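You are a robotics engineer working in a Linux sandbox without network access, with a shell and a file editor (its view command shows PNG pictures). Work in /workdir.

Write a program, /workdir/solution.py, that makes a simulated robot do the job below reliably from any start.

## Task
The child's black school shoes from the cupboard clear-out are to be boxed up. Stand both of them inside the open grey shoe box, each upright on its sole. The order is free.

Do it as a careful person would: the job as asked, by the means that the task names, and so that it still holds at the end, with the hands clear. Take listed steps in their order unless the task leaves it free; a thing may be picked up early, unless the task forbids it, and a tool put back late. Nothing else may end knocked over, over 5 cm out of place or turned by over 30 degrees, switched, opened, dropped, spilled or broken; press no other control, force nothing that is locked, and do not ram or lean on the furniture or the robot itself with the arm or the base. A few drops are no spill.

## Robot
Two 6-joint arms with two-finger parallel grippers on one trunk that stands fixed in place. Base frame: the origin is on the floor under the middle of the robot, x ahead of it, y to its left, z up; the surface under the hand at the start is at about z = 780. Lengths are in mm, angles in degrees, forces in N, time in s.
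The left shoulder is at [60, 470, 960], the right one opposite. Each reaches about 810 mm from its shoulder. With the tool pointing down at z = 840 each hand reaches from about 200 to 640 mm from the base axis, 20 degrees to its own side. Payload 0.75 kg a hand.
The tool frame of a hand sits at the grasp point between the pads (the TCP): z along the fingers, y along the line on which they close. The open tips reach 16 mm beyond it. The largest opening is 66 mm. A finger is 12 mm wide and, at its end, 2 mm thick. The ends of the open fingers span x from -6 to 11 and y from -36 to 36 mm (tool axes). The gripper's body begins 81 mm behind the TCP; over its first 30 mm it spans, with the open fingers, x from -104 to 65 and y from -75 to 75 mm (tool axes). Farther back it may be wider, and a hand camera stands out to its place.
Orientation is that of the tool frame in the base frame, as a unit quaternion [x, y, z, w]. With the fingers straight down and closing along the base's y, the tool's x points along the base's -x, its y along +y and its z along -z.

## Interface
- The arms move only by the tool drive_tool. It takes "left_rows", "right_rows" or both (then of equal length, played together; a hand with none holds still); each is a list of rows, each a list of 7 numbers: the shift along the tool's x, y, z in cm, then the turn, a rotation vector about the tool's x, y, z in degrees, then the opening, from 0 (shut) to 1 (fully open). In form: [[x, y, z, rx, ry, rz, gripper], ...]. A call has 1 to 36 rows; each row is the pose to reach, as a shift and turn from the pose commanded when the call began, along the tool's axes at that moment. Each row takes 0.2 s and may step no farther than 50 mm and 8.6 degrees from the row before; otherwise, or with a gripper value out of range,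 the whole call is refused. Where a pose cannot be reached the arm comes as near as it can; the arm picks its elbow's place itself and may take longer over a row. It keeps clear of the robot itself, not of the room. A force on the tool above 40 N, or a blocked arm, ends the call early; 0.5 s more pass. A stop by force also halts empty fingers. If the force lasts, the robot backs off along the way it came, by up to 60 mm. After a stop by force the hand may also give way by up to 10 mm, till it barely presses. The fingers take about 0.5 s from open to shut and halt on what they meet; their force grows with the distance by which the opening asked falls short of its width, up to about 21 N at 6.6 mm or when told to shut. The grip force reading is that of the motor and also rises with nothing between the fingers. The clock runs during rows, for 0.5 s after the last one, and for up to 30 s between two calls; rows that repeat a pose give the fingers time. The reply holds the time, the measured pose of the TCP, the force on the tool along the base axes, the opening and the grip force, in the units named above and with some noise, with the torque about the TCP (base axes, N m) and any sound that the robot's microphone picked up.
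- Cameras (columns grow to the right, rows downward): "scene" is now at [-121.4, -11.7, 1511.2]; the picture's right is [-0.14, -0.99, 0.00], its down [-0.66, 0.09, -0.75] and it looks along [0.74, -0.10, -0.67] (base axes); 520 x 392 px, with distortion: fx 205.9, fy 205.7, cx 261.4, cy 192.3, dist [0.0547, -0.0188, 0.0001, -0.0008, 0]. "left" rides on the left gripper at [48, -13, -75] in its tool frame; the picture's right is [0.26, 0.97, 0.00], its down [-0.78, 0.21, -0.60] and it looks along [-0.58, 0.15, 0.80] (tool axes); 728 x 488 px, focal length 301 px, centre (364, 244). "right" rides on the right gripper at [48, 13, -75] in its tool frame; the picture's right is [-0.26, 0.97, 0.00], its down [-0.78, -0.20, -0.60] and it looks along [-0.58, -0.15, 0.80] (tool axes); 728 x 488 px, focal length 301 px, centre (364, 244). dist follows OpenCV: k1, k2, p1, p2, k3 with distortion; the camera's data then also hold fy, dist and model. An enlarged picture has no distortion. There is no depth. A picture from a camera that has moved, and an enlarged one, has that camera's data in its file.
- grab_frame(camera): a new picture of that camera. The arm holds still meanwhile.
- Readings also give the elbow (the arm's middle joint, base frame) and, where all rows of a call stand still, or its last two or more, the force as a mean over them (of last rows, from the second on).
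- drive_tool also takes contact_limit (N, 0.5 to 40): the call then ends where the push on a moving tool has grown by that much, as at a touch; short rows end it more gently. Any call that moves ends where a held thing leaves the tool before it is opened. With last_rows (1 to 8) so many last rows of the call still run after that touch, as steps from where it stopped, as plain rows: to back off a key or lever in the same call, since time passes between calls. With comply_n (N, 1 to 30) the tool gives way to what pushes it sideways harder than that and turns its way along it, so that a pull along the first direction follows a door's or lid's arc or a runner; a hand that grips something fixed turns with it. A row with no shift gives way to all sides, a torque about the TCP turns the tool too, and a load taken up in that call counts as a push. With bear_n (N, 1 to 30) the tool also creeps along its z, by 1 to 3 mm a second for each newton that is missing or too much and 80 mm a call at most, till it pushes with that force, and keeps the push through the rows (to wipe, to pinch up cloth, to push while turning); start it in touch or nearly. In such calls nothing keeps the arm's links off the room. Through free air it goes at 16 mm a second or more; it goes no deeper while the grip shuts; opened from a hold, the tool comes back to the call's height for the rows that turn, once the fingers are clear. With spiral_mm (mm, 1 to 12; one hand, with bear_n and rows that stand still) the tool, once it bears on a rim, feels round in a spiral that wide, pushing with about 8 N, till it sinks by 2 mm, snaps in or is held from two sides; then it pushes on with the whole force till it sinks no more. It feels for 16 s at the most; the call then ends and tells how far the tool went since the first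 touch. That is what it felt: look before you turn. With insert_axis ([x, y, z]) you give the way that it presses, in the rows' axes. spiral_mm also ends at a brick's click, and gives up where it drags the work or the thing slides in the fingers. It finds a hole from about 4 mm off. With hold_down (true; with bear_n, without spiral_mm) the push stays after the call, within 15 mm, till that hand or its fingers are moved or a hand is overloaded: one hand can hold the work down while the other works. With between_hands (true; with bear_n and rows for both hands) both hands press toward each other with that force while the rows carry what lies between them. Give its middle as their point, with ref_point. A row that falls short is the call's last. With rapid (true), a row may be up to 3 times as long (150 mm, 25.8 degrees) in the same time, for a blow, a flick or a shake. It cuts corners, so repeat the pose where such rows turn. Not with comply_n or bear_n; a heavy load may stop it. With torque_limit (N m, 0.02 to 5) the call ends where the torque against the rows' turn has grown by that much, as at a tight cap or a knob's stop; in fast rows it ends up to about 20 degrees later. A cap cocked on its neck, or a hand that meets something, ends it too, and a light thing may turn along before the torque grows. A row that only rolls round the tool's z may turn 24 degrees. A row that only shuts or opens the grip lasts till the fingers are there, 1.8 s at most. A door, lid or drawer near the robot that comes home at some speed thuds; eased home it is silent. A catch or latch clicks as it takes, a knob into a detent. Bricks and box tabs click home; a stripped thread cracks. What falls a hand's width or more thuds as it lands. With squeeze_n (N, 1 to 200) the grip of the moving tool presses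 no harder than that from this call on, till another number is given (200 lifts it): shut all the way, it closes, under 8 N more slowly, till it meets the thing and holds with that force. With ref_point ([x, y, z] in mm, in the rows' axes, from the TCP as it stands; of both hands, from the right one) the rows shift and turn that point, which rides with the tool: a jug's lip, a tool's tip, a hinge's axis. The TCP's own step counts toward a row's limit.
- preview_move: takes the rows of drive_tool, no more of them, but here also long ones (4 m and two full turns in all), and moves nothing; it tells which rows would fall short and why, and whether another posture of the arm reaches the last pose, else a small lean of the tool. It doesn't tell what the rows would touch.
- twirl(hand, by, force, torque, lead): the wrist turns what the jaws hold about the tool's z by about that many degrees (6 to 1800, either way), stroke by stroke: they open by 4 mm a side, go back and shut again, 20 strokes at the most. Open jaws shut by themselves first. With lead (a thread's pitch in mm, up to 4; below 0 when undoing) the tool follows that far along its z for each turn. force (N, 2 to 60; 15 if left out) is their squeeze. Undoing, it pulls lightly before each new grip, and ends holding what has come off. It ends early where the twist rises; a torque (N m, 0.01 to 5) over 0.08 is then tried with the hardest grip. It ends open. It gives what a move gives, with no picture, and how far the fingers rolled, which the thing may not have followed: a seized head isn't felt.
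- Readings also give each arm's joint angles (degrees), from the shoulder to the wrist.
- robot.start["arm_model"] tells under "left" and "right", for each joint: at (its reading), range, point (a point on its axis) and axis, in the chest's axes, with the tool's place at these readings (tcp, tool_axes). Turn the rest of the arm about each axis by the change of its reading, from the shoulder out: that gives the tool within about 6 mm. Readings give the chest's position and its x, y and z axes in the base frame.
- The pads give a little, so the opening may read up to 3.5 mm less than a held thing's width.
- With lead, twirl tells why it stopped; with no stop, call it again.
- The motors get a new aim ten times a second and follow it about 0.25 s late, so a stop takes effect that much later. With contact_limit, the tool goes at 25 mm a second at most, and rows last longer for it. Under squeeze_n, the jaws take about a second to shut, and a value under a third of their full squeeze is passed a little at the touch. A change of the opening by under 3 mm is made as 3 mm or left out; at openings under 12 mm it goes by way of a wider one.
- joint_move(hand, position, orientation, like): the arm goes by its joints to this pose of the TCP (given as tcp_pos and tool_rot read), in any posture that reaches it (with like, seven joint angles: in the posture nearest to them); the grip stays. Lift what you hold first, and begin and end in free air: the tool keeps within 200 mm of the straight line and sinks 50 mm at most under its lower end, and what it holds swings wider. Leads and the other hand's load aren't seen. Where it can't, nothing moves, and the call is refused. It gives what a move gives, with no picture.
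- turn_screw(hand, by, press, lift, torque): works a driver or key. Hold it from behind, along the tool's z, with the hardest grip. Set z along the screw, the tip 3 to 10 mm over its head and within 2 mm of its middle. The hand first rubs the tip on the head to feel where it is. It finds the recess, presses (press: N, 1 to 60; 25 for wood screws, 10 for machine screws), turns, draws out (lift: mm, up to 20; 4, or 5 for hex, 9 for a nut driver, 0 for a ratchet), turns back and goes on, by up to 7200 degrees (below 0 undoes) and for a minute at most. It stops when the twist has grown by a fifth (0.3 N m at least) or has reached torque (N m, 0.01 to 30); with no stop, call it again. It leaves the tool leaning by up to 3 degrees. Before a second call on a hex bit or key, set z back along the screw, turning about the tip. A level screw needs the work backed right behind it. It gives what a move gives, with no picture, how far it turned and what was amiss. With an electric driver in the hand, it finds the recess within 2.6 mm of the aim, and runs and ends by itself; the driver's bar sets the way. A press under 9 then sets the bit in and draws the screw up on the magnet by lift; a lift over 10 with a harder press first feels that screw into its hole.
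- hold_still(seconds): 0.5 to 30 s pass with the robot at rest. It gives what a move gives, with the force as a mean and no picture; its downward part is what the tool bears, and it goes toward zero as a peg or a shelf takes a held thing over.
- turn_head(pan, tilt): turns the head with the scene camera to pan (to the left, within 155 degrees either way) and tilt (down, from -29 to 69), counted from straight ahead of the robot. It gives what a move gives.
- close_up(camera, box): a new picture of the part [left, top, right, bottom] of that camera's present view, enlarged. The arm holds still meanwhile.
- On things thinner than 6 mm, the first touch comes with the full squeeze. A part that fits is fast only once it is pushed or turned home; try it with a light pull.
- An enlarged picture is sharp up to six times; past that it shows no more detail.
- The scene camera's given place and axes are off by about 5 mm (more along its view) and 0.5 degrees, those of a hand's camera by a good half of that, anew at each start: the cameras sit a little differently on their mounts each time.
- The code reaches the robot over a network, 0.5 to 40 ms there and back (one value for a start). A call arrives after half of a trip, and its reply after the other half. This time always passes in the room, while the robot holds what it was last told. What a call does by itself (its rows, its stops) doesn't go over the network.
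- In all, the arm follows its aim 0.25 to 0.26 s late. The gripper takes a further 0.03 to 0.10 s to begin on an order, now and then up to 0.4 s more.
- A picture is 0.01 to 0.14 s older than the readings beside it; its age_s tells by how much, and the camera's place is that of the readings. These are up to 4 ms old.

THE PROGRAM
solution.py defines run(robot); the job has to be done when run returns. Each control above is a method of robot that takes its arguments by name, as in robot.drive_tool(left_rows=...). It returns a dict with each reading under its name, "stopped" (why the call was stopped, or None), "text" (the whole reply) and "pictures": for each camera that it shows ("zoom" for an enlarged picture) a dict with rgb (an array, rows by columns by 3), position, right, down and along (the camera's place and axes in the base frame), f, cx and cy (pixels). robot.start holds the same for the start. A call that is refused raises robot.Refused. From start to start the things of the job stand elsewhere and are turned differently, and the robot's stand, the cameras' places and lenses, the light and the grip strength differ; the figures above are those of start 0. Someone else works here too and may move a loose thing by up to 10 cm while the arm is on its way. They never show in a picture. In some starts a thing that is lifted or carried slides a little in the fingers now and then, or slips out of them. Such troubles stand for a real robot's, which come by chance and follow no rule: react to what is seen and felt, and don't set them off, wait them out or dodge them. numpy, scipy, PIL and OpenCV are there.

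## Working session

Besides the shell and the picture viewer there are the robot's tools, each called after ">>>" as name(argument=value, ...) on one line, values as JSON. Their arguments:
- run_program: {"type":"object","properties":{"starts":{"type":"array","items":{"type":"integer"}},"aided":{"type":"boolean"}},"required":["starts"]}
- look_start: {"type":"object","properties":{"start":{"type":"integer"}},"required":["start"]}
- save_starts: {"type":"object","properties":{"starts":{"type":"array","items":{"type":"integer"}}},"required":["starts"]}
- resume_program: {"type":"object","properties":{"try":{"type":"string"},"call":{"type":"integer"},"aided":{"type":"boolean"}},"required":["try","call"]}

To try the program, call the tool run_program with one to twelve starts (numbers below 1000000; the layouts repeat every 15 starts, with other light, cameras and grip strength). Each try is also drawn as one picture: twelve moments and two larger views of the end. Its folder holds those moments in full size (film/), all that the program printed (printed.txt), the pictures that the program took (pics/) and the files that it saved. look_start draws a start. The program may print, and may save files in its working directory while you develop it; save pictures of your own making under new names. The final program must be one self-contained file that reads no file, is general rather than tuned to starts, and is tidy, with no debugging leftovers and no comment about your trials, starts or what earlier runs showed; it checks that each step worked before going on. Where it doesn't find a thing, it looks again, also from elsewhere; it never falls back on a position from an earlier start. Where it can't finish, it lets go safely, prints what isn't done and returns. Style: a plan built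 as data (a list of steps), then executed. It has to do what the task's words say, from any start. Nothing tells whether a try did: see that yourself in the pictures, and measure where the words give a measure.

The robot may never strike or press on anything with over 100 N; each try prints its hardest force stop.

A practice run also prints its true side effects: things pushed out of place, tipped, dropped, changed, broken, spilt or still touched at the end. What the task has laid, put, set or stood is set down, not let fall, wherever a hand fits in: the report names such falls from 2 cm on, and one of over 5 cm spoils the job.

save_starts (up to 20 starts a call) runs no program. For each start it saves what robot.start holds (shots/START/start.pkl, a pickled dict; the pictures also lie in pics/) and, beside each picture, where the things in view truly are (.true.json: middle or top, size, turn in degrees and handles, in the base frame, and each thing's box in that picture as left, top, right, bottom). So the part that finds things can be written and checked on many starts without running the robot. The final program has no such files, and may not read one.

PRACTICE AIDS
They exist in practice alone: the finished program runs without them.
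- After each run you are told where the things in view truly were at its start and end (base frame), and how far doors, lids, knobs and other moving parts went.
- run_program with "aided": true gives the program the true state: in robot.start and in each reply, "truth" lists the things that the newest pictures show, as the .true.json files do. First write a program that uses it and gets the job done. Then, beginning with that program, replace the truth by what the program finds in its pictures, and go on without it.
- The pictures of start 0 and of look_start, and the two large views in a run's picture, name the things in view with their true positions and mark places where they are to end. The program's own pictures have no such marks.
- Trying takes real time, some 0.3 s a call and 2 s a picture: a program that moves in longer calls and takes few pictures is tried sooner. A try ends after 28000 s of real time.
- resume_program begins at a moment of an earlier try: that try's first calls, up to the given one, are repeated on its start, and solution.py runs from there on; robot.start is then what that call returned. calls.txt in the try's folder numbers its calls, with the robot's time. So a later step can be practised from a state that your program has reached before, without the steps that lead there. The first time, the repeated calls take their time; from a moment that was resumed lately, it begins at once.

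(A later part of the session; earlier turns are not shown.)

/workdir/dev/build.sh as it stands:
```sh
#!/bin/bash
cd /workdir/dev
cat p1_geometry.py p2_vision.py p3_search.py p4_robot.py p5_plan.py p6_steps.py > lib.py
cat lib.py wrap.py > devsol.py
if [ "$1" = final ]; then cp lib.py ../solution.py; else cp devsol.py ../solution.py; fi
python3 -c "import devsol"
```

```bash
cd /workdir/dev && cat p3_search.py p4_robot.py
```

```text
# ---------------------------------------------------------------- searching pictures

CELL = 4.0
MAP = np.stack(np.meshgrid(np.arange(100, 760, CELL), np.arange(-760, 600, CELL), indexing="ij"), -1)

# How far off a pose may be: along its x, y and z, and about them.
SOUGHT = (40, 40, 0, 0, 0, 20)
KNOWN = (4, 4, 0, 0, 0, 2.5)
UNSTEADY = (6, 6, 4, 5, 5, 4)
FALLEN = (50, 50, 60, 20, 20, 20)
SCENE_CAMERA = (7, 5, 7, 0.5, 0.5, 0.5)
TOOL = (6, 6, 6, 2.5, 2.5, 2.5)
PINCH = (4, 2, 6, 5, 12, 4)
SHOE_MIDDLE = 35 * UP


def from_above(view, channel, z):
    """A channel of the picture, laid on the map as if all that it shows were at one height; NaN where unseen."""
    pixels = view.project(np.dstack([MAP, np.full(MAP.shape[:2], z)]))
    return np.where(view.shows(pixels), view.sample(channel, pixels), np.nan)


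def likely_places(image, half, inner, outer, yaw_step, apart):
    """Yields, best first, where and how turned a rectangle parts a low inner band of the map from a high outer one."""
    offsets = np.stack(np.meshgrid(*[np.arange(-50, 51) * CELL] * 2, indexing="ij"), -1)
    image = np.nan_to_num(image, nan=np.nanmean(image)).astype(np.float32)
    yaws = np.arange(0, 180, yaw_step)
    scores = []
    for yaw in yaws:
        distance = outside_by(half, offsets @ turn(z=yaw)[:2, :2])
        low, high = ((distance > band[0]) & (distance <= band[1]) for band in (inner, outer))
        scores.append(cv2.filter2D(image, -1, high / high.sum() - low / low.sum()))
    best_yaw, score = yaws[np.argmax(scores, 0)], np.max(scores, 0)
    for _ in range(10):
        cell = np.unravel_index(score.argmax(), score.shape)
        yield standing(*MAP[cell], best_yaw[cell]), score[cell]
        score[np.linalg.norm(MAP - MAP[cell], axis=2) < apart] = -np.inf


def box_guesses(view):
    """The box is brown or dark within, but grey on its thin rim and outside."""
    red, blue = (from_above(view, channel, RIM_Z) for channel in (view.red, view.blue))
    grey = np.clip((blue - np.nanpercentile(blue, 20)) / 0.35, 0, 1)
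    greyer_than_beside = np.tanh((blue - cv2.GaussianBlur(blue, (0, 0), 2)) / 0.06)
    image = np.where(red < np.nanmedian(red) - 0.9, -0.3, grey + greyer_than_beside)
    for guess, _ in likely_places(image, BOX_INNER, (-12, -3), (-1, 5), 2, 25):
        yield guess


def shoe_guesses(views):
    """A shoe is darker and less brown than the bench and the inside of the box."""
    maps = []
    for view in views:
        red, blue = (from_above(view, channel, BENCH_Z + SHOE_MIDDLE[2]) for channel in (view.red, view.blue))
        brown = blue < np.nanpercentile(blue, 40)
        maps.append(np.clip((np.median(red[brown]) - red) / 0.7, 0, 1)
                    * np.clip((blue - np.median(blue[brown])) / 0.25, 0, 1))
    places = likely_places(-np.fmax.reduce(maps), np.array([103, 42]), (-99, -5), (25, 45), 10, 70)
    return [guess for guess, score in places if score > 0.2][:5]


def upright_poses(_, guess):
    return [guess @ pose(rotation=turn(z=way + yaw)) for yaw, way in product((0, 20, -20), (0, 180))]


def fallen_poses(view, guess):
    """Poses, pitched and rolled every way, in which a shoe would show where and as slanted as the guess does."""
    middle = place(guess, SHOE_MIDDLE)
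    ray = unit(view.frame.pose[:3, 3] - middle)
    across = unit(np.cross(ray, guess[:3, 0]))
    return [pose(middle + 40 * ray, turn(*(pitch * across)) @ guess[:3, :3] @ turn(z=way) @ turn(x=roll))
            @ pose(-SHOE_MIDDLE) for pitch, roll, way in product((0, 30, -30, 60, -60), range(0, 360, 45), (0, 180))]


def identify_shoe(view, guess, feet, others):
    """The shoe that the picture shows near a guess, or None. A fallen one, which fits more freely, must fit better."""
    best_score, best = CONVINCING + 0.08, None
    for poses, spread, handicap in ((upright_poses, SOUGHT, 0), (fallen_poses, FALLEN, 0.12)):
        for foot in feet:
            shoe = Shoe(Frame(guess), foot)
            score = best_fit([view], [shoe], {shoe.frame: spread}, poses(view, guess), others, enough=0.88) - handicap
            if score > best_score:
                best_score, best = score, shoe
        if best_score > CERTAIN:
            break
    return best


def bare_bench(view):
    """Where the map has the colour of the bench."""
    red, blue = (from_above(view, channel, BENCH_Z) for channel in (view.red, view.blue))
    middle = outside_by(np.array([130, 380]), MAP - (380, -50)) < 0
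    return (abs(blue - np.nanmedian(blue[middle])) < 0.16) & (red > np.nanmedian(red[middle]) - 0.9)


# ---------------------------------------------------------------- the robot

ARM_REACH = 582.0                 # from shoulder to wrist
TOOL_LENGTH = 200.0               # from wrist to grasp point
ROLL_LIMIT = 162.0
TRAVEL_Z = 1010.0
BLOCKED_FORCE = 18.0
LEAST_HELD_WIDTH, GREATEST_HELD_WIDTH = 1.2, 11.0
TRUNK_TOP = rectangle((80, 560), 1020) + (20, 0, 0)      # hides the front of the bench from the head
PARKING = {"left": (230, 480, 1080), "right": (200, -620, 1080)}


class Setback(Exception):
    """A step did not have the result that it should."""


def at_height(where, z):
    return shifted(where, z=z - where[2, 3])


def backed_off(tool, distance):
    return tool @ pose((0, 0, -distance))


class Arm:
    """One arm. Its tool frame is where the tool is believed to be: the readings, corrected by what pictures showed."""

    def __init__(self, robot, hand):
        self.robot, self.hand = robot, hand
        self.shoulder = np.array([60.0, 470.0 if hand == "left" else -470.0, 960.0])
        self.as_read, self.tool = np.eye(4), Frame(np.eye(4))
        self.take_readings(robot.start)
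        self.aim, self.opening = self.as_read, FULL_OPENING
        self.mount = inverse(self.as_read) @ camera_pose(robot.start["pictures"][hand])

    def take_readings(self, reply):
        self.width, self.force = reply[f"{self.hand}_grip_width"], reply[f"{self.hand}_wrist_force"]
        self.elbow = np.array(reply[f"{self.hand}_elbow"])
        self.follow(pose(reply[f"{self.hand}_tcp_pos"], Rotation.from_quat(reply[f"{self.hand}_tool_rot"]).as_matrix()))

    def follow(self, as_read):
        self.tool.own = adjusted(as_read, difference(self.tool.own, self.as_read))
        self.as_read = as_read

    def bearing(self, tool):
        x, y = tool[:2, 3] - self.shoulder[:2]
        return np.degrees(np.arctan2(y, x))

    def roll(self, tool):
        return wrap(yaw_of(tool @ POINT_DOWN) - self.bearing(tool))

    def between(self, start, end, share):
        """A pose on the way from start to end, turning the way round that the wrist allows."""
        def coordinates(tool):
            yaw = self.bearing(tool) + self.roll(tool)
            return np.r_[tool[:3, 3], turn_of((tool @ POINT_DOWN)[:3, :3] @ turn(z=-yaw)), yaw]

        mixed = (1 - share) * coordinates(start) + share * coordinates(end)
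        return pose(mixed[:3], turn(*mixed[3:6]) @ turn(z=mixed[6])) @ POINT_DOWN

    def overreach(self, tool):
        return np.linalg.norm(tool[:3, 3] - TOOL_LENGTH * tool[:3, 2] - self.shoulder) - ARM_REACH

    def within_reach(self, tool):
        """The pose, leaning toward the shoulder as far as it must, about the sole of a held shoe."""
        pivot = tool[:3, 3] + GRIP_HEIGHT * tool[:3, 2]
        axis = unit(np.cross((0, 0, 1), self.shoulder - pivot))
        for _ in range(6):
            lean = np.degrees(max(self.overreach(tool), 0) / (TOOL_LENGTH + GRIP_HEIGHT))
            tool = pose(pivot, turn(*(lean * axis))) @ pose(-pivot) @ tool
        return tool

    def rows_between(self, start, end, step):
        for rows in count(int(np.linalg.norm(end[:3, 3] - start[:3, 3]) / step) + 1):
            path = [start] + [self.within_reach(self.between(start, end, (row + 1) / rows)) for row in range(rows)]
            if all(within(a, b, 48, 8.2) for a, b in zip(path, path[1:])) or rows > 90:
                return path[1:]

    def move(self, *targets, opening=None, exactly=False, step=40, **limits):
        """Moves the tool through the targets, and returns why it was stopped, or None.

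        exactly makes up for the present lag of the soft joints, which lasts while a move goes on the same way.
        """
        self.opening = self.opening if opening is None else opening
        correction = difference(self.aim if exactly else self.as_read, self.tool.pose)
        path = [self.aim]
        for target in targets:
            path += self.rows_between(path[-1], self.within_reach(adjusted(target, correction)), step)
        for first in range(0, len(path) - 1, 21):
            stopped = self.drive(path[first:first + 22], **limits)
            if stopped:
                return stopped
        return None

    def drive(self, path, **limits):
        rows = [[*(row[:3, 3] / 10), *turn_of(row), self.opening / FULL_OPENING] for row in inverse(path[0]) @ path[1:]]
        reply = self.robot.drive_tool(**{f"{self.hand}_rows": rows}, **limits)
        self.take_readings(reply)
        stopped = reply["stopped"]
        if not stopped:
            self.aim = path[-1]
        elif "measured" in stopped:
            self.aim = self.as_read
        else:
            passed = [self.between(a, b, share) for a, b in zip(path, path[1:]) for share in np.linspace(0, 1, 9)]
            self.aim = min(passed, key=lambda tool: np.linalg.norm(tool[:3, 3] - self.as_read[:3, 3]))
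        if not within(self.aim, self.as_read, 35, 10):
            self.aim = self.as_read
            return stopped or "the arm fell short"
        return stopped

    def set_fingers(self, opening):
        self.opening = opening
        self.drive([self.aim] * 4)

    def descend(self, target, height):
        """Comes along the fingers to that height over the target, in stages that each correct what the last left."""
        for _ in range(20):
            level = (target - self.tool.pose)[:3, 3] @ target[:3, 2]
            if level < height + 2.5:
                return
            self.move(backed_off(target, max(level - 18, height)), exactly=True, step=7)
            if self.force[2] > BLOCKED_FORCE or self.opening == 0 and self.width < LEAST_HELD_WIDTH:
                break
        raise Setback("the way down was not free" if self.width > LEAST_HELD_WIDTH else "the shoe slipped out")

    def touch_down(self, target):
        """Goes down till the load rests, at about the target, and stops pressing."""
        for limit in (8, 35):
            if self.tool.pose[2, 3] > target[2, 3] + 5:
                self.move(shifted(target, z=-10), exactly=True, step=4, contact_limit=limit)
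        self.move(self.tool.pose)

    def insist(self, *targets, **options):
        """Moves through free air, where only the joints' friction can feign a force: a stop is tried once more."""
        stopped = self.move(*targets, **options)
        if stopped and "left the tool" not in stopped and self.tool.pose[2, 3] > TRAVEL_Z - 30:
            stopped = self.move(targets[-1], **options)
        if stopped:
            raise Setback(stopped)

    def rise(self, z):
        """Goes straight up to at least about that height."""
        for _ in range(4):
            if self.tool.pose[2, 3] > z - 22:
                return
            self.move(at_height(self.tool.pose, z + 8), step=25)
        raise Setback("the way up was not free")

    def travel(self, target, opening=None):
        """Goes up, over whatever stands on the bench, and down to the target."""
        self.rise(TRAVEL_Z)
        self.insist(at_height(target, max(target[2, 3], TRAVEL_Z)), target, opening=opening)

    def park(self):
        parked = pose(PARKING[self.hand]) @ POINT_DOWN
        if not within(self.tool.pose, parked, 30, 15):
            self.travel(parked)

    def view(self):
        picture = self.robot.grab_frame(camera=self.hand)["pictures"][self.hand]
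        self.follow(camera_pose(picture) @ inverse(self.mount))
        view = View(picture, self.tool, self.as_read)
        view.cover(place(self.tool.pose, finger_parts(self.width)), 7)
        return view

    def parts(self):
        """The hand and the arm's links as convex pieces."""
        cube = np.array(list(product((-40, 40), repeat=3)))
        joints = [place(self.tool.pose, np.array([0, 0, -TOOL_LENGTH])), self.elbow, self.shoulder]
        return [*place(self.tool.pose, hand_parts(self.width)),
                *(np.vstack([a + cube, b + cube]) for a, b in zip(joints, joints[1:]))]


class SceneCamera:
    def __init__(self, robot, arms):
        self.robot, self.arms = robot, arms
        robot.turn_head(pan=-5, tilt=48)
        picture = robot.grab_frame(camera="scene")["pictures"]["scene"]
        self.as_read = camera_pose(picture)
        self.frame = Frame(self.as_read)
        self.whole = View(picture, self.frame, self.as_read)

    def view(self, points):
        """An enlarged picture that takes in the points, with the robot masked out."""
        pixels = self.whole.project(points)
        size = self.whole.size * np.clip(((np.ptp(pixels, axis=0) + 18) / self.whole.size).max(), 1 / 6, 0.9)
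        corner = np.clip((pixels.min(0) + pixels.max(0) - size) / 2, 0, self.whole.size - size)
        reply = self.robot.close_up(camera="scene", box=[int(value) for value in (*corner, *(corner + size))])
        view = View(reply["pictures"]["zoom"], self.frame, self.as_read)
        view.cover([TRUNK_TOP, *chain(*(arm.parts() for arm in self.arms))], 6)
        return view
```

```bash
cd /workdir/dev && cat p5_plan.py
```

```text
# ---------------------------------------------------------------- planning

Step = namedtuple("Step", "action arm shoe target")

# Good places for the right and the left shoe in the box (x, y, yaw), and the room that they leave all round.
PACKINGS = [((34.9, 39.6, -6.8), (-36.5, -36.6, 171.4), 14.1),
            ((39.5, -40.8, 7.7), (-41.2, 27.2, 16.3), 10.8),
            ((39.8, 44.6, -6.8), (-39.8, -40.4, 1.2), 9.2)]
LEAST_ROOM = 3.0
RELAY_EFFORT = 25.0               # of setting a shoe down for the other hand
FAILURE_EFFORT = 4.0              # added to a grip each time that it has failed
FALLEN_TILT = 65.0                # a shoe that leans farther sideways is better rolled over before it is taken
PUSH_X, PUSH_RUN_UP = -20.0, 26.0     # where along a fallen shoe the fingers push, and from how far
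HAND_CORNERS = hand_parts(RELEASE_OPENING).reshape(-1, 3)
BODY_CORNERS = HAND_CORNERS[HAND_CORNERS[:, 2] < -60]


def packings():
    """Each packing, also mirrored and turned end for end: the places by foot, in the box's axes, and the room."""
    for (*pair, room), mirror, way in product(PACKINGS, (1, -1), (0, 180)):
        yield {foot * mirror: pose(rotation=turn(z=way)) @ standing(x, y * mirror, yaw * mirror, BOX_FLOOR)
               for foot, (x, y, yaw) in zip((1, -1), pair)}, room


def sole_of(shoe, where=None):
    return place(shoe.frame.pose if where is None else where, SHOE_RINGS[shoe.foot][0])


def stands_flat(shoe):
    return tilt_of(shoe.frame.pose) < 8 and shoe.frame.pose[2, 3] < BENCH_Z + BOX_FLOOR + 8


def is_boxed(shoe, box):
    return stands_flat(shoe) and outside_by(BOX_INNER, place(inverse(box.frame.pose), sole_of(shoe))).max() < 8


def roomiest(shoe, start, neighbour):
    """The place near start, in the box's axes, that keeps a shoe farthest from the walls and its neighbour."""
    shifts = np.array([(x, y, 0) for x in range(-12, 13, 3) for y in range(-8, 9)], float)
    middle = neighbour.frame.own[:2, 3]
    beside = cKDTree(sole_of(neighbour, neighbour.frame.own)[:, :2] - middle)
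    options = []
    for yaw in np.arange(-6, 6.1, 1.5):
        turned = start @ pose(rotation=turn(z=yaw))
        points = (sole_of(shoe, turned)[::2] + shifts[:, None])[..., :2]
        apart, nearest = beside.query(points - middle)
        overlaps = np.linalg.norm(points - middle, axis=2) < np.linalg.norm(beside.data[nearest], axis=2) - 2
        room = np.minimum(-outside_by(BOX_INNER, points), np.where(overlaps, -apart, apart)).min(1)
        best = (room - 0.03 * np.linalg.norm(shifts, axis=1)).argmax()
        options.append((shifted(turned, *shifts[best]), room[best]))
    return max(options, key=lambda option: option[1])


def grips(foot):
    """Tool poses, in the shoe's axes, that pinch either side wall of its opening, with the camera on either side."""
    return [pose((GRIP_X, foot * y, GRIP_HEIGHT), turn(z=camera + foot * yaw)) @ POINT_DOWN
            for y, yaw in ((23.5, -2), (-26.5, -3)) for camera in (0, 180)]


def slant_of(grip):
    return tilt_of(grip @ POINT_DOWN)


def slanted_grips(grip, where):
    """The grip, and for a leaning shoe also slanted ones that let the tool lean less; each with the effort it adds."""
    lean, axis = tilt_of(where), unit(np.cross(where[2, :3], UP))
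    for slant in (0, 15, 30, 42):
        if slant <= lean < slant + 68:
            yield adjusted(grip, pose(rotation=turn(*(-slant * axis)))), (slant / 15) ** 2 + ((lean - slant) / 22) ** 2


def beyond(back, tool):
    """How far the hand reaches, at the height of tall things, past the line up to which the bench is clear."""
    corners = place(tool, BODY_CORNERS)
    return corners[corners[:, 2] < TRAVEL_Z - 45, 0].max(initial=back) - back


def stooped(tool, back):
    """The pose, leaning toward the robot as far as it must to keep the hand's body off the things at the back."""
    for lean in range(0, 36, 5):
        leaning = adjusted(tool, pose(rotation=turn(y=-lean)))
        if beyond(back, leaning) < 15:
            break
    return leaning


def effort(arm, tool, scene):
    """How hard it is for an arm to bring its tool there; infinite if it can't."""
    if abs(arm.roll(tool)) > ROLL_LIMIT or arm.overreach(tool) > 24:
        return np.inf
    corners = place(tool, HAND_CORNERS)
    to_box = inverse(scene.box.frame.pose)
    if outside_by(BOX_INNER, place(to_box, tool[:3, 3])) < 0:
        from_wall = -outside_by(BOX_INNER, place(to_box, corners))
    else:
        from_wall = outside_by(BOX_OUTER, place(to_box, corners))
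    on_rim = max(np.minimum(10 - from_wall, RIM_Z + 12 - corners[:, 2]).max(), 0)
    overhanging = beyond(scene.back, tool)
    if on_rim > 16 or overhanging > 90 or corners[:, 2].min() < BENCH_Z + 10:
        return np.inf
    stretch = max(arm.overreach(at_height(tool, TRAVEL_Z)), 0)
    return on_rim ** 2 / 10 + overhanging / 8 + (stretch / 19) ** 2


def mistrust(arm, shoe, grip, failures):
    return FAILURE_EFFORT * sum(step.arm is arm and step.shoe.foot == shoe.foot and within(step.target, grip, 20, 20)
                                for step in failures)


def transfer(arms, shoe, start, goal, scene, failures):
    """The effort and the steps of the easiest way for one arm to move a shoe from start to the frame goal."""
    best = np.inf, []
    for arm, straight in product(arms, grips(shoe.foot)):
        end = goal.pose @ straight
        setting_down = effort(arm, end, scene)
        for grip, awkwardness in slanted_grips(straight, start) if setting_down < best[0] else ():
            total = (setting_down + awkwardness + effort(arm, start @ grip, scene) + mistrust(arm, shoe, grip, failures)
                     + abs(arm.roll(start @ grip) - arm.roll(end)) / 70)
            if total < best[0]:
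                best = total, [Step("reach", arm, shoe, grip), Step("pinch", arm, shoe, grip),
                               Step("lift", arm, shoe, None), Step("carry", arm, shoe, goal),
                               Step("lower", arm, shoe, goal), Step("release", arm, shoe, goal),
                               Step("park", arm, None, None)]
    return best


def is_free(shoe, where, scene, margin=20):
    """Whether a shoe could stand there on the bench, clear of the box and the other shoe."""
    sole = sole_of(shoe, where)
    others = [extent(other)[:, :2] for other in scene.shoes if other is not shoe]
    return (outside_by(BOX_OUTER, place(inverse(scene.box.frame.pose), sole)).min() > margin
            and all(cKDTree(other).query(sole[:, :2])[0].min() > margin for other in others))


def free_places(shoe, scene):
    """Places on the bare bench, round the box, where a shoe can stand."""
    inland = cv2.erode(scene.bench.astype(np.uint8), np.ones((7, 7), np.uint8))
    box = scene.box.frame.pose
    for x, y, yaw in product(range(240, 520, 25), range(-360, 361, 20), range(0, 360, 30)):
        where = standing(x, box[1, 3] + y, yaw_of(box) + yaw)
        sole = sole_of(shoe, where)
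        cells = np.clip((sole[:, :2] - MAP[0, 0]) / CELL, 0, np.array(inland.shape) - 1).astype(int)
        if inland[tuple(cells.T)].mean() > 0.97 and sole[:, 0].max() < scene.back and is_free(shoe, where, scene):
            yield where


def rolling(shoe):
    """The way of fingertips that roll a fallen shoe over its lower edge toward its sole, and where it then stands."""
    where, points = shoe.frame.pose, extent(shoe)
    along = unit(where[:3, 0] * (1, 1, 0))
    across = np.cross(along, UP)
    across *= -np.sign(across @ where[:3, 2])
    pivot = points[(points @ (across - 2 * UP)).argmax()]
    middle = points[abs(shoe.hull[:, 0] - PUSH_X) < 25]
    contact = middle[(middle @ (UP - across)).argmax()]
    contact = contact + along * (along @ (place(where, np.array([PUSH_X, 0, 0])) - contact))
    rolls = [pose(pivot, turn(*(angle * np.cross(UP, across)))) @ pose(-pivot) for angle in range(0, 91, 10)]
    stroke = [contact - PUSH_RUN_UP * across, *(place(roll, contact) - 6 * across for roll in rolls[:7])]
    return np.array(stroke), rolls[-1] @ where


def righting(arms, shoe, scene, failures):
    """The steps of the easiest way to roll a fallen shoe over; none if it has no room for that."""
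    stroke, landing = rolling(shoe)
    in_box = outside_by(BOX_INNER, place(inverse(scene.box.frame.pose), sole_of(shoe, landing))).max() < 25
    on_bench = is_free(shoe, landing, scene, -12) and scene.front + 10 < landing[0, 3] < scene.back
    x, y, _ = stroke[1] - stroke[0]
    best = RELAY_EFFORT, []
    for arm, camera in product(arms, (0, 180)) if in_box or on_bench else ():
        tool = pose(stroke[0], turn(z=np.degrees(np.arctan2(y, x)) + camera)) @ POINT_DOWN
        grip = inverse(shoe.frame.pose) @ tool
        total = effort(arm, stooped(tool, scene.back), scene) + 3 * mistrust(arm, shoe, grip, failures)
        if total < best[0]:
            best = total, [Step("reach", arm, shoe, grip), Step("roll_over", arm, shoe, grip),
                           Step("park", arm, None, None)]
    return best[1]


def boxing(arms, waiting, scene, failures):
    """The steps of the easiest way to stand the waiting shoes in the box, beside any that is to stay there."""
    staying = [shoe for shoe in scene.shoes if shoe not in waiting and shoe.frame.parent]
    spots = {}

    def easiest_way(shoe, goal, to_beat):
        direct = transfer(arms, shoe, shoe.frame.pose, goal, scene, failures)
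        least = min(effort(arm, goal.pose @ grip, scene) for arm, grip in product(arms, grips(shoe.foot)))
        if RELAY_EFFORT + least >= min(direct[0], to_beat):
            return direct
        if shoe not in spots:
            there = [(spot, transfer(arms, shoe, shoe.frame.pose, Frame(spot), scene, failures))
                     for spot in free_places(shoe, scene)]
            spots[shoe] = [(spot, way) for spot, way in there if way[1]]
        ways = [direct]
        for spot, (first_effort, first_steps) in spots[shoe]:
            second_effort, second_steps = transfer(arms, shoe, spot, goal, scene, failures)
            ways.append((RELAY_EFFORT + first_effort + second_effort, first_steps + second_steps))
        return min(ways, key=lambda way: way[0])

    best = np.inf, []
    for places, room in packings():
        for neighbour, shoe in product(staying, waiting):
            places[shoe.foot], room = roomiest(shoe, places[shoe.foot], neighbour)
        if room > LEAST_ROOM:
            cramped = 150 / room
            ways = {shoe: easiest_way(shoe, Frame(places[shoe.foot], scene.box.frame), best[0] - cramped)
                    for shoe in waiting}
            order = sorted(waiting, key=lambda shoe: (stands_flat(shoe), not shoe.frame.parent, -ways[shoe][0]))
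            total = cramped + sum(ways[shoe][0] for shoe in order)
            if total < best[0]:
                best = total, [step for shoe in order for step in ways[shoe][1]]
    return best[1]


def make_plan(arms, scene, failures, dropped):
    """The next steps: a fallen shoe is righted first, and a boxed one is moved only if it fell in or is in the way."""
    for shoe in scene.shoes:
        where = shoe.frame.pose
        if tilt_of(where) > FALLEN_TILT and abs(where[2, 0]) < 0.5 and (steps := righting(arms, shoe, scene, failures)):
            return steps
    waiting = [shoe for shoe in scene.shoes if shoe.foot in dropped or not is_boxed(shoe, scene.box)]
    for shoes in (waiting, scene.shoes, *([shoe] for shoe in waiting)) if waiting else ():
        if steps := boxing(arms, shoes, scene, failures):
            return steps
    return []
```

```bash
cd /workdir/dev && cat p6_steps.py wrap.py brief.sh
```

```text
# ---------------------------------------------------------------- looking

# Parts of the bench for the head's enlarged pictures: middle and half size.
AREAS = [((390, -40), (200, 350)), ((390, 270), (200, 250)), ((390, -420), (200, 250))]
LOOKOUTS = {"left": (250, 250, 1100), "right": (250, -380, 1100)}
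# Ways in which a held shoe may have slid: down along the fingers, and toe down about them.
SLIDES = [(0, 0), (8, 12), (14, 0), (16, 18), (18, 30), (18, 42), (18, 55), (26, 10), (28, 30), (28, 45), (0, -20),
          (0, 25)]


def nudged(tool):
    return [tool @ pose(rotation=turn(x, y)) for x, y in ((0, 0), (4, 0), (-4, 0), (0, 4), (0, -4))]


def settle_on_support(shoe, box):
    """Takes a shoe that seems nearly level as level, and one that nearly touches the bench or the box as touching."""
    shoe.frame.attach(None)
    where = shoe.frame.pose
    inside = outside_by(BOX_INNER, place(inverse(box.frame.pose), where[:3, 3])) < 0
    if tilt_of(where) < 4:
        shoe.frame.own = standing(*where[:2, 3], yaw_of(where), where[2, 3])
    gap = extent(shoe)[:, 2].min() - BENCH_Z - BOX_FLOOR * inside
    if gap < 14:
        shoe.frame.own = shifted(shoe.frame.own, z=-gap)
    shoe.frame.attach(box.frame if inside else None)


class Scene:
    """What is known about the box, the shoes and the bench, and the ways to look at them."""

    def __init__(self, robot, arms):
        self.arms, self.camera = arms, SceneCamera(robot, arms)
        self.box, self.shoes = Box(Frame(np.eye(4))), []
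        self.bench = bare_bench(self.camera.whole)
        self.front, self.back = np.inf, -np.inf     # the bench is clear as far as the box or a shoe has stood on it

    @property
    def things(self):
        return [self.box, *self.shoes]

    def overview(self, area):
        middle, half = area
        return self.camera.view(rectangle(half, BENCH_Z + 40) + (*middle, 0))

    def find_box(self, overview, look, viewer):
        """Tries the likely places in the overview, each with a closer look; viewer tells how far off the camera is."""
        known = self.box.frame.own
        for guess in chain([known] if known[2, 3] else [], box_guesses(overview)):
            guess = guess @ pose(rotation=turn(z=180 * (guess[0, :2] @ known[0, :2] < 0)))
            view = look(place(guess, self.box.hull))
            if best_fit([view], [self.box], {self.box.frame: SOUGHT, **viewer}, [guess], self.shoes) >= CONVINCING:
                return True
        return False

    def find_shoes(self, overviews, look, remembered):
        """Adds the missing shoes that can be seen, first where they were and then at the likely places."""
        for shoe in remembered:
            if shoe.foot in self.missing_feet():
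                view = look(extent(shoe))
                if best_fit([view], [shoe], {shoe.frame: UNSTEADY}, others=[self.box, *remembered]) > CONVINCING + 0.1:
                    self.add(shoe, view)
        for _ in self.missing_feet():
            if not self.find_another_shoe(overviews, look):
                break

    def find_another_shoe(self, overviews, look):
        known = [extent(shoe) for shoe in self.shoes]
        for view in overviews:
            view.cover(known, 2)
        for guess in shoe_guesses(overviews):
            view = look(place(guess, rectangle((130, 70)) + SHOE_MIDDLE))
            view.cover(known, 2)
            if shoe := identify_shoe(view, guess, self.missing_feet(), self.things):
                self.add(shoe, view)
                return True
        return False

    def missing_feet(self):
        return [foot for foot in SHOE_RINGS if all(shoe.foot != foot for shoe in self.shoes)]

    def add(self, shoe, view):
        settle_on_support(shoe, self.box)
        best_fit([view], [shoe], {shoe.frame: KNOWN}, others=self.things)
        self.shoes.append(shoe)

    def lookouts(self, box_found):
        """Places from which a hand's camera sees into the box, or a side of the bench."""
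        if box_found:
            over = [self.box.frame.pose @ standing(0, 0, way, 270) @ POINT_DOWN @ pose((40, 0, 0)) for way in (90, -90)]
            yield min(((arm, tool) for arm, tool in product(self.arms, over) if abs(arm.roll(tool)) < ROLL_LIMIT),
                      key=lambda option: option[0].overreach(option[1]))
        for arm in self.arms:
            yield arm, pose(LOOKOUTS[arm.hand]) @ POINT_DOWN

    def survey(self):
        """Finds the box and both shoes with the head's camera, and with the hands' cameras if that is not enough."""
        remembered, self.shoes = self.shoes, []
        overviews = [self.overview(area) for area in AREAS]
        box_found = self.find_box(overviews[0], self.camera.view, {self.camera.frame: SCENE_CAMERA})
        self.find_shoes(overviews, self.camera.view, remembered)
        for arm, lookout in self.lookouts(box_found):
            if box_found and len(self.shoes) == 2:
                break
            arm.travel(lookout, opening=FULL_OPENING)
            view = arm.view()
            if box_found:
                best_fit([view], [self.box], {arm.tool: TOOL}, nudged(arm.tool.own), self.shoes)
            box_found = box_found or self.find_box(view, lambda _: view, {arm.tool: TOOL})
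            self.find_shoes([view], lambda _: view, remembered)
            arm.park()
        if not box_found:
            raise Setback("the box was not found")
        depths = extent(*self.things)[:, 0]
        self.front, self.back = min(self.front, depths.min()), max(self.back, depths.max())

    def sight_shoe(self, arm, shoe):
        """Finds a standing shoe in the hand's picture, and with it where the tool truly is."""
        spreads = {arm.tool: TOOL, shoe.frame: KNOWN}
        if best_fit([arm.view()], [shoe], spreads, nudged(arm.tool.own), self.things) < CONVINCING:
            raise Setback("the shoe is not where it should be")

    def sight_box(self, *beside):
        """Finds the box anew, and returns a picture of it and of the things beside it."""
        view = self.camera.view(extent(self.box, *beside))
        if best_fit([view], [self.box], {self.box.frame: SOUGHT}, others=self.shoes) >= CONVINCING:
            return view
        if self.find_box(self.overview(AREAS[0]), self.camera.view, {}):
            return self.camera.view(extent(self.box, *beside))
        raise Setback("the box can't be seen")

    def sight_load(self, arm, shoe):
        """Finds how the shoe hangs in the fingers, and returns the pictures."""
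        views = [arm.view(), self.sight_box(shoe)]
        if arm.width < LEAST_HELD_WIDTH:
            raise Setback("the shoe slipped out of the fingers")
        pinch = shoe.frame.parent
        toe_down = np.sign(shoe.frame.own[1, 1])
        guesses = [pinch.own] + [pose((0, 0, slide), turn(y=toe_down * angle)) for slide, angle in SLIDES]
        if best_fit(views, [shoe], {pinch: PINCH, arm.tool: TOOL}, guesses, self.things) < CONVINCING - 0.15:
            raise Setback("the shoe can't be made out in the fingers")
        return views

    def sight_goal(self, arm, shoe):
        """Fits the held shoe, the box and what is in it to the same pictures, so that their errors cancel."""
        views = self.sight_load(arm, shoe)
        boxed = [other for other in self.shoes if other.frame.parent is self.box.frame]
        spreads = {arm.tool: TOOL, shoe.frame.parent: PINCH, **{thing.frame: KNOWN for thing in [self.box, *boxed]}}
        best_fit(views, [self.box, shoe, *boxed], spreads, nudged(arm.tool.own), self.things)
        return boxed


# ---------------------------------------------------------------- doing

CARRY_Z = 1030.0
PIVOT = 10.0                      # how far beyond the grasp point a held shoe turns on the fingertips
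ROUNDS = 14


def present_grip(arm, shoe):
    """The upright tool's pose relative to the place on which the held shoe will come to stand.

    A shoe that hangs toe down turns level on the fingertips as it is set down; one that leans sideways lands as it is.
    """
    held = inverse(arm.tool.pose) @ shoe.frame.pose
    droop = wrap(2 * np.degrees(np.arctan2(held[2, 0], held[0, 0]))) / 2
    held = POINT_DOWN @ pose((0, 0, PIVOT), turn(y=droop)) @ pose((0, 0, -PIVOT)) @ held
    return inverse(standing(*held[:2, 3], yaw_of(held), sole_of(shoe, held)[:, 2].min())) @ POINT_DOWN


def lowest_point(arm, shoe, target):
    """Where the held shoe's lowest point lies from the tool, if this is turned as at the target."""
    sole = place(target @ inverse(arm.tool.pose), sole_of(shoe))
    return sole[sole[:, 2].argmin()] - target[:3, 3]


def overhang(arm, shoe, target):
    """How far the held shoe hangs below where it will stand."""
    return max(-lowest_point(arm, shoe, target)[2] - present_grip(arm, shoe)[2, 3], 0)


def on_arc(arm, shoe, target, height):
    """The target, shifted for a tool at that height over it, so that a drooping toe need not scrape along."""
    toe = lowest_point(arm, shoe, target) + PIVOT * UP
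    heights = present_grip(arm, shoe)[2, 3] - PIVOT + np.array([0, np.clip(height, 0, overhang(arm, shoe, target))])
    level, raised = np.sqrt(np.maximum(toe @ toe - heights ** 2, 0))
    return shifted(target, *(unit(toe[:2]) * (level - raised)))


class Job:
    """Plans the work and carries out its steps; each action checks its own result."""

    def __init__(self, robot):
        self.arms = [Arm(robot, hand) for hand in PARKING]
        for arm in self.arms:
            arm.park()
        self.scene = Scene(robot, self.arms)
        self.failures = []          # the first steps of the transfers that went wrong
        self.under_way = None       # the first step of the present transfer
        self.dropped = set()        # the feet of the shoes that have fallen since they were last set down
        self.origin = None          # where the held shoe stood

    def plan(self):
        self.scene.survey()
        return make_plan(self.arms, self.scene, self.failures, self.dropped)

    def execute(self, plan):
        for step in plan:
            if step.action == "reach":
                self.under_way = step
            getattr(self, step.action)(step.arm, step.shoe, step.target)

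    def reach(self, arm, shoe, grip):
        opening = APPROACH_OPENING + min(slant_of(grip) / 3, 11)
        arm.travel(backed_off(self.grip_pose(shoe, grip), 120), opening=opening)
        self.scene.sight_shoe(arm, shoe)
        arm.descend(self.grip_pose(shoe, grip), 50)
        self.scene.sight_shoe(arm, shoe)

    def pinch(self, arm, shoe, grip):
        arm.descend(self.grip_pose(shoe, grip), 0)
        arm.set_fingers(0)
        if not LEAST_HELD_WIDTH < arm.width < GREATEST_HELD_WIDTH + slant_of(grip) / 2:
            raise Setback("the fingers did not close on the shoe's wall")
        self.origin = standing(*shoe.frame.pose[:2, 3], yaw_of(shoe.frame.pose))
        straight = min(grips(shoe.foot), key=lambda other: np.linalg.norm(other - grip))
        shoe.frame.attach(None)
        guesses = [shoe.frame.own, arm.tool.pose @ inverse(straight)]
        if best_fit([arm.view()], [shoe], {shoe.frame: UNSTEADY}, guesses, self.scene.things) < CONVINCING:
            raise Setback("the shoe is not in the fingers as it should be")
        pinch = Frame(inverse(arm.tool.pose) @ shoe.frame.pose @ straight, arm.tool)
        shoe.frame = Frame(inverse(straight), pinch)

    def lift(self, arm, shoe, _):
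        arm.rise(CARRY_Z)
        self.scene.sight_load(arm, shoe)

    def carry(self, arm, shoe, goal):
        self.carry_over(arm, shoe, goal.pose)

    def lower(self, arm, shoe, goal):
        for above_floor in (BOX_HEIGHT + 20, BOX_HEIGHT - 10, 45) if goal.parent else (45,):
            target = self.line_up(arm, shoe, goal)
            height = above_floor + overhang(arm, shoe, target)
            arm.descend(on_arc(arm, shoe, target, height), height)
        self.set_down(arm, shoe, self.line_up(arm, shoe, goal))

    def release(self, arm, shoe, goal):
        self.let_go(arm, shoe)
        self.dropped.discard(shoe.foot)
        arm.rise(arm.tool.pose[2, 3] + 115)
        scene = self.scene
        views = [arm.view(), scene.sight_box(shoe)]
        best_fit(views, [scene.box], {arm.tool: TOOL, scene.box.frame: KNOWN}, others=scene.things)
        guesses = [shoe.frame.own @ pose((x, 0, 0)) for x in (0, -20, 20)]
        score = best_fit(views, [shoe], {shoe.frame: UNSTEADY, arm.tool: TOOL}, guesses, scene.things)
        settle_on_support(shoe, scene.box)
        if score < CONVINCING or not (is_boxed(shoe, scene.box) if goal.parent else stands_flat(shoe)):
            raise Setback("the shoe does not stand as it should")

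    def roll_over(self, arm, shoe, grip):
        start = self.grip_pose(shoe, grip)
        arm.descend(start, 0)
        arm.move(*(pose(point, start[:3, :3]) for point in rolling(shoe)[0][1:]), step=5)
        arm.rise(TRAVEL_Z)
        if best_fit([arm.view(), self.scene.camera.view(extent(shoe))], [shoe], {shoe.frame: KNOWN, arm.tool: TOOL},
                    others=self.scene.things) > CERTAIN:
            raise Setback("the shoe did not roll over")

    def park(self, arm, *_):
        arm.park()

    def grip_pose(self, shoe, grip):
        return stooped(shoe.frame.pose @ grip, self.scene.back)

    def line_up(self, arm, shoe, goal):
        """Looks afresh, and returns the tool's pose at which the held shoe stands in the best place at the goal."""
        boxed = self.scene.sight_goal(arm, shoe)
        if goal.parent and boxed:
            goal.own, room = roomiest(shoe, goal.own, boxed[0])
            if room < -2 * LEAST_ROOM:
                raise Setback("the other shoe is in the way")
        target = goal.pose @ present_grip(arm, shoe)
        if arm.overreach(target) > 45 or abs(arm.roll(target)) > ROLL_LIMIT + 8:
            raise Setback("the goal is out of reach")
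        if not goal.parent and not is_free(shoe, goal.pose, self.scene, 8):
            raise Setback("the place on the bench is no longer free")
        tool = arm.tool.pose
        passing = at_height(on_arc(arm, shoe, target, tool[2, 3] - target[2, 3]), tool[2, 3])
        if sole_of(shoe)[:, 2].min() < RIM_Z and not within(passing, tool, 45, 30):
            raise Setback("the goal has moved")
        return target

    def carry_over(self, arm, shoe, where):
        """Takes the held shoe over a place without swinging it toward the things at the back of the bench."""
        start, end = (at_height(tool, CARRY_Z) for tool in (arm.tool.pose, where @ present_grip(arm, shoe)))
        sole = place(inverse(arm.tool.pose), sole_of(shoe))
        back = max(self.scene.back, place(start, sole)[:, 0].max(), place(end, sole)[:, 0].max())
        way = [arm.between(start, end, share) for share in np.linspace(0, 1, 5)]
        arm.insist(*(shifted(tool, x=min(back - place(tool, sole)[:, 0].max(), 0)) for tool in way[1:]), exactly=True)

    def set_down(self, arm, shoe, target):
        for height in (*np.arange(overhang(arm, shoe, target) + 4, 28, -14), 20):
            arm.descend(on_arc(arm, shoe, target, height), height)
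        arm.touch_down(target)
        if arm.width < LEAST_HELD_WIDTH or arm.tool.pose[2, 3] > target[2, 3] + 14:
            raise Setback("the shoe did not come to rest where it should")

    def let_go(self, arm, shoe):
        where = arm.tool.pose @ inverse(present_grip(arm, shoe))
        shoe.frame = Frame(standing(*where[:2, 3], yaw_of(where)))
        settle_on_support(shoe, self.scene.box)
        arm.set_fingers(RELEASE_OPENING)

    def put_back(self, arm, shoe):
        """Sets a held shoe down where it was taken from, or on the nearest free place."""
        arm.rise(CARRY_Z)
        self.carry_over(arm, shoe, self.origin)
        with suppress(Setback):
            self.scene.sight_load(arm, shoe)
        where, grip = self.origin, present_grip(arm, shoe)
        if not is_free(shoe, where, self.scene, 5):
            where = min((spot for spot in free_places(shoe, self.scene)
                         if effort(arm, spot @ grip, self.scene) < RELAY_EFFORT),
                        key=lambda spot: np.linalg.norm((spot - self.origin)[:2] * (50, 50, 0, 1)), default=where)
            self.carry_over(arm, shoe, where)
        self.set_down(arm, shoe, where @ grip)

    def recover(self):
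        """Leaves both hands empty and out of the way."""
        if self.under_way:
            self.failures.append(self.under_way)
        for arm in self.arms:
            for shoe in self.scene.shoes:
                if shoe.frame.rides_on(arm.tool):
                    if arm.width > LEAST_HELD_WIDTH:
                        with suppress(Setback):
                            self.put_back(arm, shoe)
                    if arm.width < LEAST_HELD_WIDTH:
                        self.dropped.add(shoe.foot)
                    self.let_go(arm, shoe)
            if arm.opening < RELEASE_OPENING:
                arm.set_fingers(RELEASE_OPENING)
            with suppress(Setback):
                arm.park()
        self.under_way = None

    def shoes_boxed(self):
        return sum(is_boxed(shoe, self.scene.box) for shoe in self.scene.shoes)


def run(robot):
    job = Job(robot)
    for _ in range(ROUNDS):
        try:
            plan = job.plan()
            if not plan:
                break
            job.execute(plan)
        except (Setback, robot.Refused) as setback:
            print(f"Setback: {setback}")
            job.recover()
    missing = 2 - job.shoes_boxed()
    print(f"Not done: {missing} of the two shoes not seen standing in the box." if missing
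          else "Both shoes stand in the box.")


# ======== development only ========
import pickle as _pickle, time as _time, traceback as _tb, sys as _sys
_OUT, _LOG, _IMS, _TRUTH = [], [], [], {}
np.set_printoptions(suppress=True, precision=1)
def _say(*a): _OUT.append(' '.join(str(np.round(x, 2)) if isinstance(x, (float, np.floating)) else str(x) for x in a))
def _caller(k=2):
    f = _sys._getframe(k); names = []
    while f and len(names) < 4:
        n = f.f_code.co_name
        if n in ('execute', 'run', '_run'): break
        if not n.startswith(('_', '<')): names.append(n)
        f = f.f_back
    return '/'.join(names[::-1])
class _Proxy:
    def __init__(s, r):
        s._r = r; s.start = dict(r.start); s.Refused = r.Refused
        if not all(h in s.start.get('pictures', {}) for h in PARKING):
            s.start = dict(r.hold_still(seconds=0.5))
            s.start['pictures'] = {h: r.grab_frame(camera=h)['pictures'][h] for h in PARKING}
        _LOG.append(('start', '', {}, s.start)); s._note(r.start)
    def _note(s, r):
        if r.get('truth'): _TRUTH['last'] = r['truth']
    def __getattr__(s, name):
        def _call(**kw):
            r = getattr(s._r, name)(**kw); _LOG.append((name, _caller(), kw, r)); s._note(r)
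            if name == 'drive_tool':
                h = 'left' if 'left_rows' in kw else 'right'
                _say(f'  #{len(_LOG)-1} t={r["t"]}', _caller(), h, len(kw[h + '_rows']), np.array(r[h + '_tcp_pos']), 'F', r[h + '_wrist_force'], 'w', r[h + '_grip_width'], r[h + '_finger_force'], kw.get('contact_limit', ''), (r['stopped'] or '')[:75], *[f'{k}: {v}' for k, v in r.items() if 'sound' in k or 'hear' in k])
            return r
        return _call
_view_init = View.__init__
def _vi(s, picture, *a): _view_init(s, picture, *a); s.rgb = picture['rgb']; s.n = len(_LOG) - 1
View.__init__ = _vi
def _draw(v, shapes, others, text):
    im = np.ascontiguousarray((255 * (v.rgb[:, :, ::-1] / 255.) ** .6).astype(np.uint8))
    im[v.free == 0] = im[v.free == 0] // 4 * 3 + np.array([40, 0, 40], np.uint8)
    for sh in shapes:
        f = match_edges(v, sh, [*shapes, *others], 3.0)
        for p, g in zip(v.project(f.points), f.strengths * np.exp(-.5 * (f.offsets / 1.2) ** 2)):
            cv2.circle(im, tuple(np.round(p).astype(int)), 1, (0, int(255 * g), int(255 * (1 - g))), -1)
    cv2.putText(im, text, (4, 16), 0, .55, (0, 255, 255), 2)
    return im
def _p(M): return f'{M[:3,3]} yaw {yaw_of(M):.1f} tilt {tilt_of(M):.1f}'
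_best_fit = best_fit
_DRAWN = {}
def best_fit(views, shapes, spreads, guesses=(), others=(), **kw):
    before = {f: f.pose for f in spreads}; t = _time.process_time()
    score = _best_fit(views, shapes, spreads, guesses, others, **kw)
    who = _caller()
    if 'identify' not in who or score > .45:
        _say('   FIT', who, [v.n for v in views], type(shapes[0]).__name__, getattr(shapes[0], 'foot', ''), score, [round(float(agreement([v], sh, [*shapes, *others])), 2) for sh in shapes for v in views], _p(shapes[0].frame.pose), '| d', *[np.r_[difference(f.pose, b)[:3, 3], turn_of(difference(f.pose, b))] for f, b in before.items() if 'find_box' not in who and 'identify' not in who], '%.1fs' % (_time.process_time() - t))
    if 'identify' not in who:
        for v in views: _DRAWN[v.n] = _draw(v, shapes + [o for o in others if o not in shapes], others, f'{v.n} {who[-40:]} {score:.2f}')
    return score
def _truth():
    T = _TRUTH.get('last', []); b = [t for t in T if t['name'] == 'shoe box' and 'centre' in t]
    for t in T:
        if t['name'] == 'school shoe':
            rel = inverse(standing(*b[0]['centre'][:2], b[0]['yaw'], 0)) @ standing(*t['centre'][:2], t['yaw'], 0) if b else np.eye(4)
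            _say('      truth', t['centre'], t['yaw'], t['tilt'], t['foot_top_z'], 'in box', rel[:2, 3], round(yaw_of(rel)), b and (b[0]['centre'][:2], b[0]['yaw']))
def _wrap(cls, name):
    f = getattr(cls, name)
    def _g(s, *a):
        _say('==', name, *[x.hand if isinstance(x, Arm) else x.foot if isinstance(x, Shoe) else _p(x.own) if isinstance(x, Frame) else _p(x @ POINT_DOWN) if isinstance(x, np.ndarray) else '' for x in a])
        try: return f(s, *a)
        except Setback as e: _say('!!!! SETBACK', e); raise
        finally:
            for sh in s.scene.shoes:
                rel = inverse(s.scene.box.frame.pose) @ sh.frame.pose
                if name == 'plan' or any(sh is x for x in a): _say('      belief', sh.foot, _p(sh.frame.pose), 'in box', _p(rel))
            if name != 'park': _truth()
    setattr(cls, name, _g)
for _n in ('plan', 'reach', 'pinch', 'lift', 'carry', 'line_up', 'lower', 'release', 'roll_over', 'park', 'recover'): _wrap(Job, _n)
_run = run
def run(robot):
    try: _run(_Proxy(robot))
    except Exception: _say(_tb.format_exc()); print(_tb.format_exc()[-600:])
    finally:
        open('out.txt', 'w').write('\n'.join(_OUT) + '\n')
        _pickle.dump([(n, t, kw, {**r, 'pictures': {c: {k: v for k, v in p.items() if k != 'rgb'} for c, p in r.get('pictures', {}).items()}}) for n, t, kw, r in _LOG], open('log.pkl', 'wb'))
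        _pickle.dump({k: cv2.imencode('.jpg', v, [cv2.IMWRITE_JPEG_QUALITY, 80])[1] for k, v in _DRAWN.items()}, open('drawn.pkl', 'wb'))
#!/bin/bash
# brief.sh RUN [lo hi]
python3 lg.py ../runs/$1 $2 $3 | grep -E "^==|truth|SETBACK|DROPPED|belief|Trace|Error" | awk '/^== (pinch|lift|lower)/{skip=1;next} /^==/{skip=0} /^== plan/{p=1} /^== (reach|carry|release|recover)/{p=0} /belief/&&!p{next} /truth/&&skip{next} {print}' | sed -E 's/ \(\[/ box [/; s/ in box \[0 0\] 0 \[\]//' | cut -c1-125
```

```bash
cd /workdir/dev && ./build.sh && ls ../runs | tail -20
```

```text
014_start21
014_start22
014_start23
014_start24
014_start25
014_start26
014_start27
014_start28
014_start29
014_start30
014_start31
015_start14
016_start45
016_start46
016_start48
016_start49
016_start50
016_start51
016_start54
016_start55
```

>>> resume_program(try="016_start48", call=33, aided=true)

```text
start 48: the program ran to its end; ended at 196 s after 137 calls; force stops 0; side effects: school shoe r tipped; school shoe r was dropped, not set down; school shoe was let fall 17 cm into its place; picture: runs/017_start48/film.png
truly, at the start (base frame, mm): school shoe middle [534.0, 212.0, 815.0], turned 95.0 degrees; shoe box top [420.0, -52.0, 784.0], turned -7.0 degrees; school shoe middle [383.0, -509.0, 815.0], turned -75.0 degrees; shoe box middle [420.0, -52.0, 838.0], turned -7.0 degrees; trainer middle [695.0, -396.0, 836.0], turned 179.0 degrees; trainer middle [695.0, -509.0, 836.0], turned -178.0 degrees
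truly, at the end (base frame, mm): school shoe middle [409.0, 121.0, 814.0], turned 40.0 degrees; shoe box top [409.0, -72.0, 784.0], turned -6.0 degrees; school shoe middle [383.0, -509.0, 815.0], turned -75.0 degrees
Setback: the arm fell short
Setback: the arm fell short
Setback: the arm fell short
Setback: the arm fell short
Setback: the arm fell short
Setback: the arm fell short
Setback: the arm fell short
Setback: the arm fell short
Setback: the arm fell short
Setback: the arm fell short
Setback: the arm fell short
Setback: the arm fell short
Setback: the arm fell short
Setback: the arm fell short
Not done: 2 of the two shoes not seen standing in the box.
```

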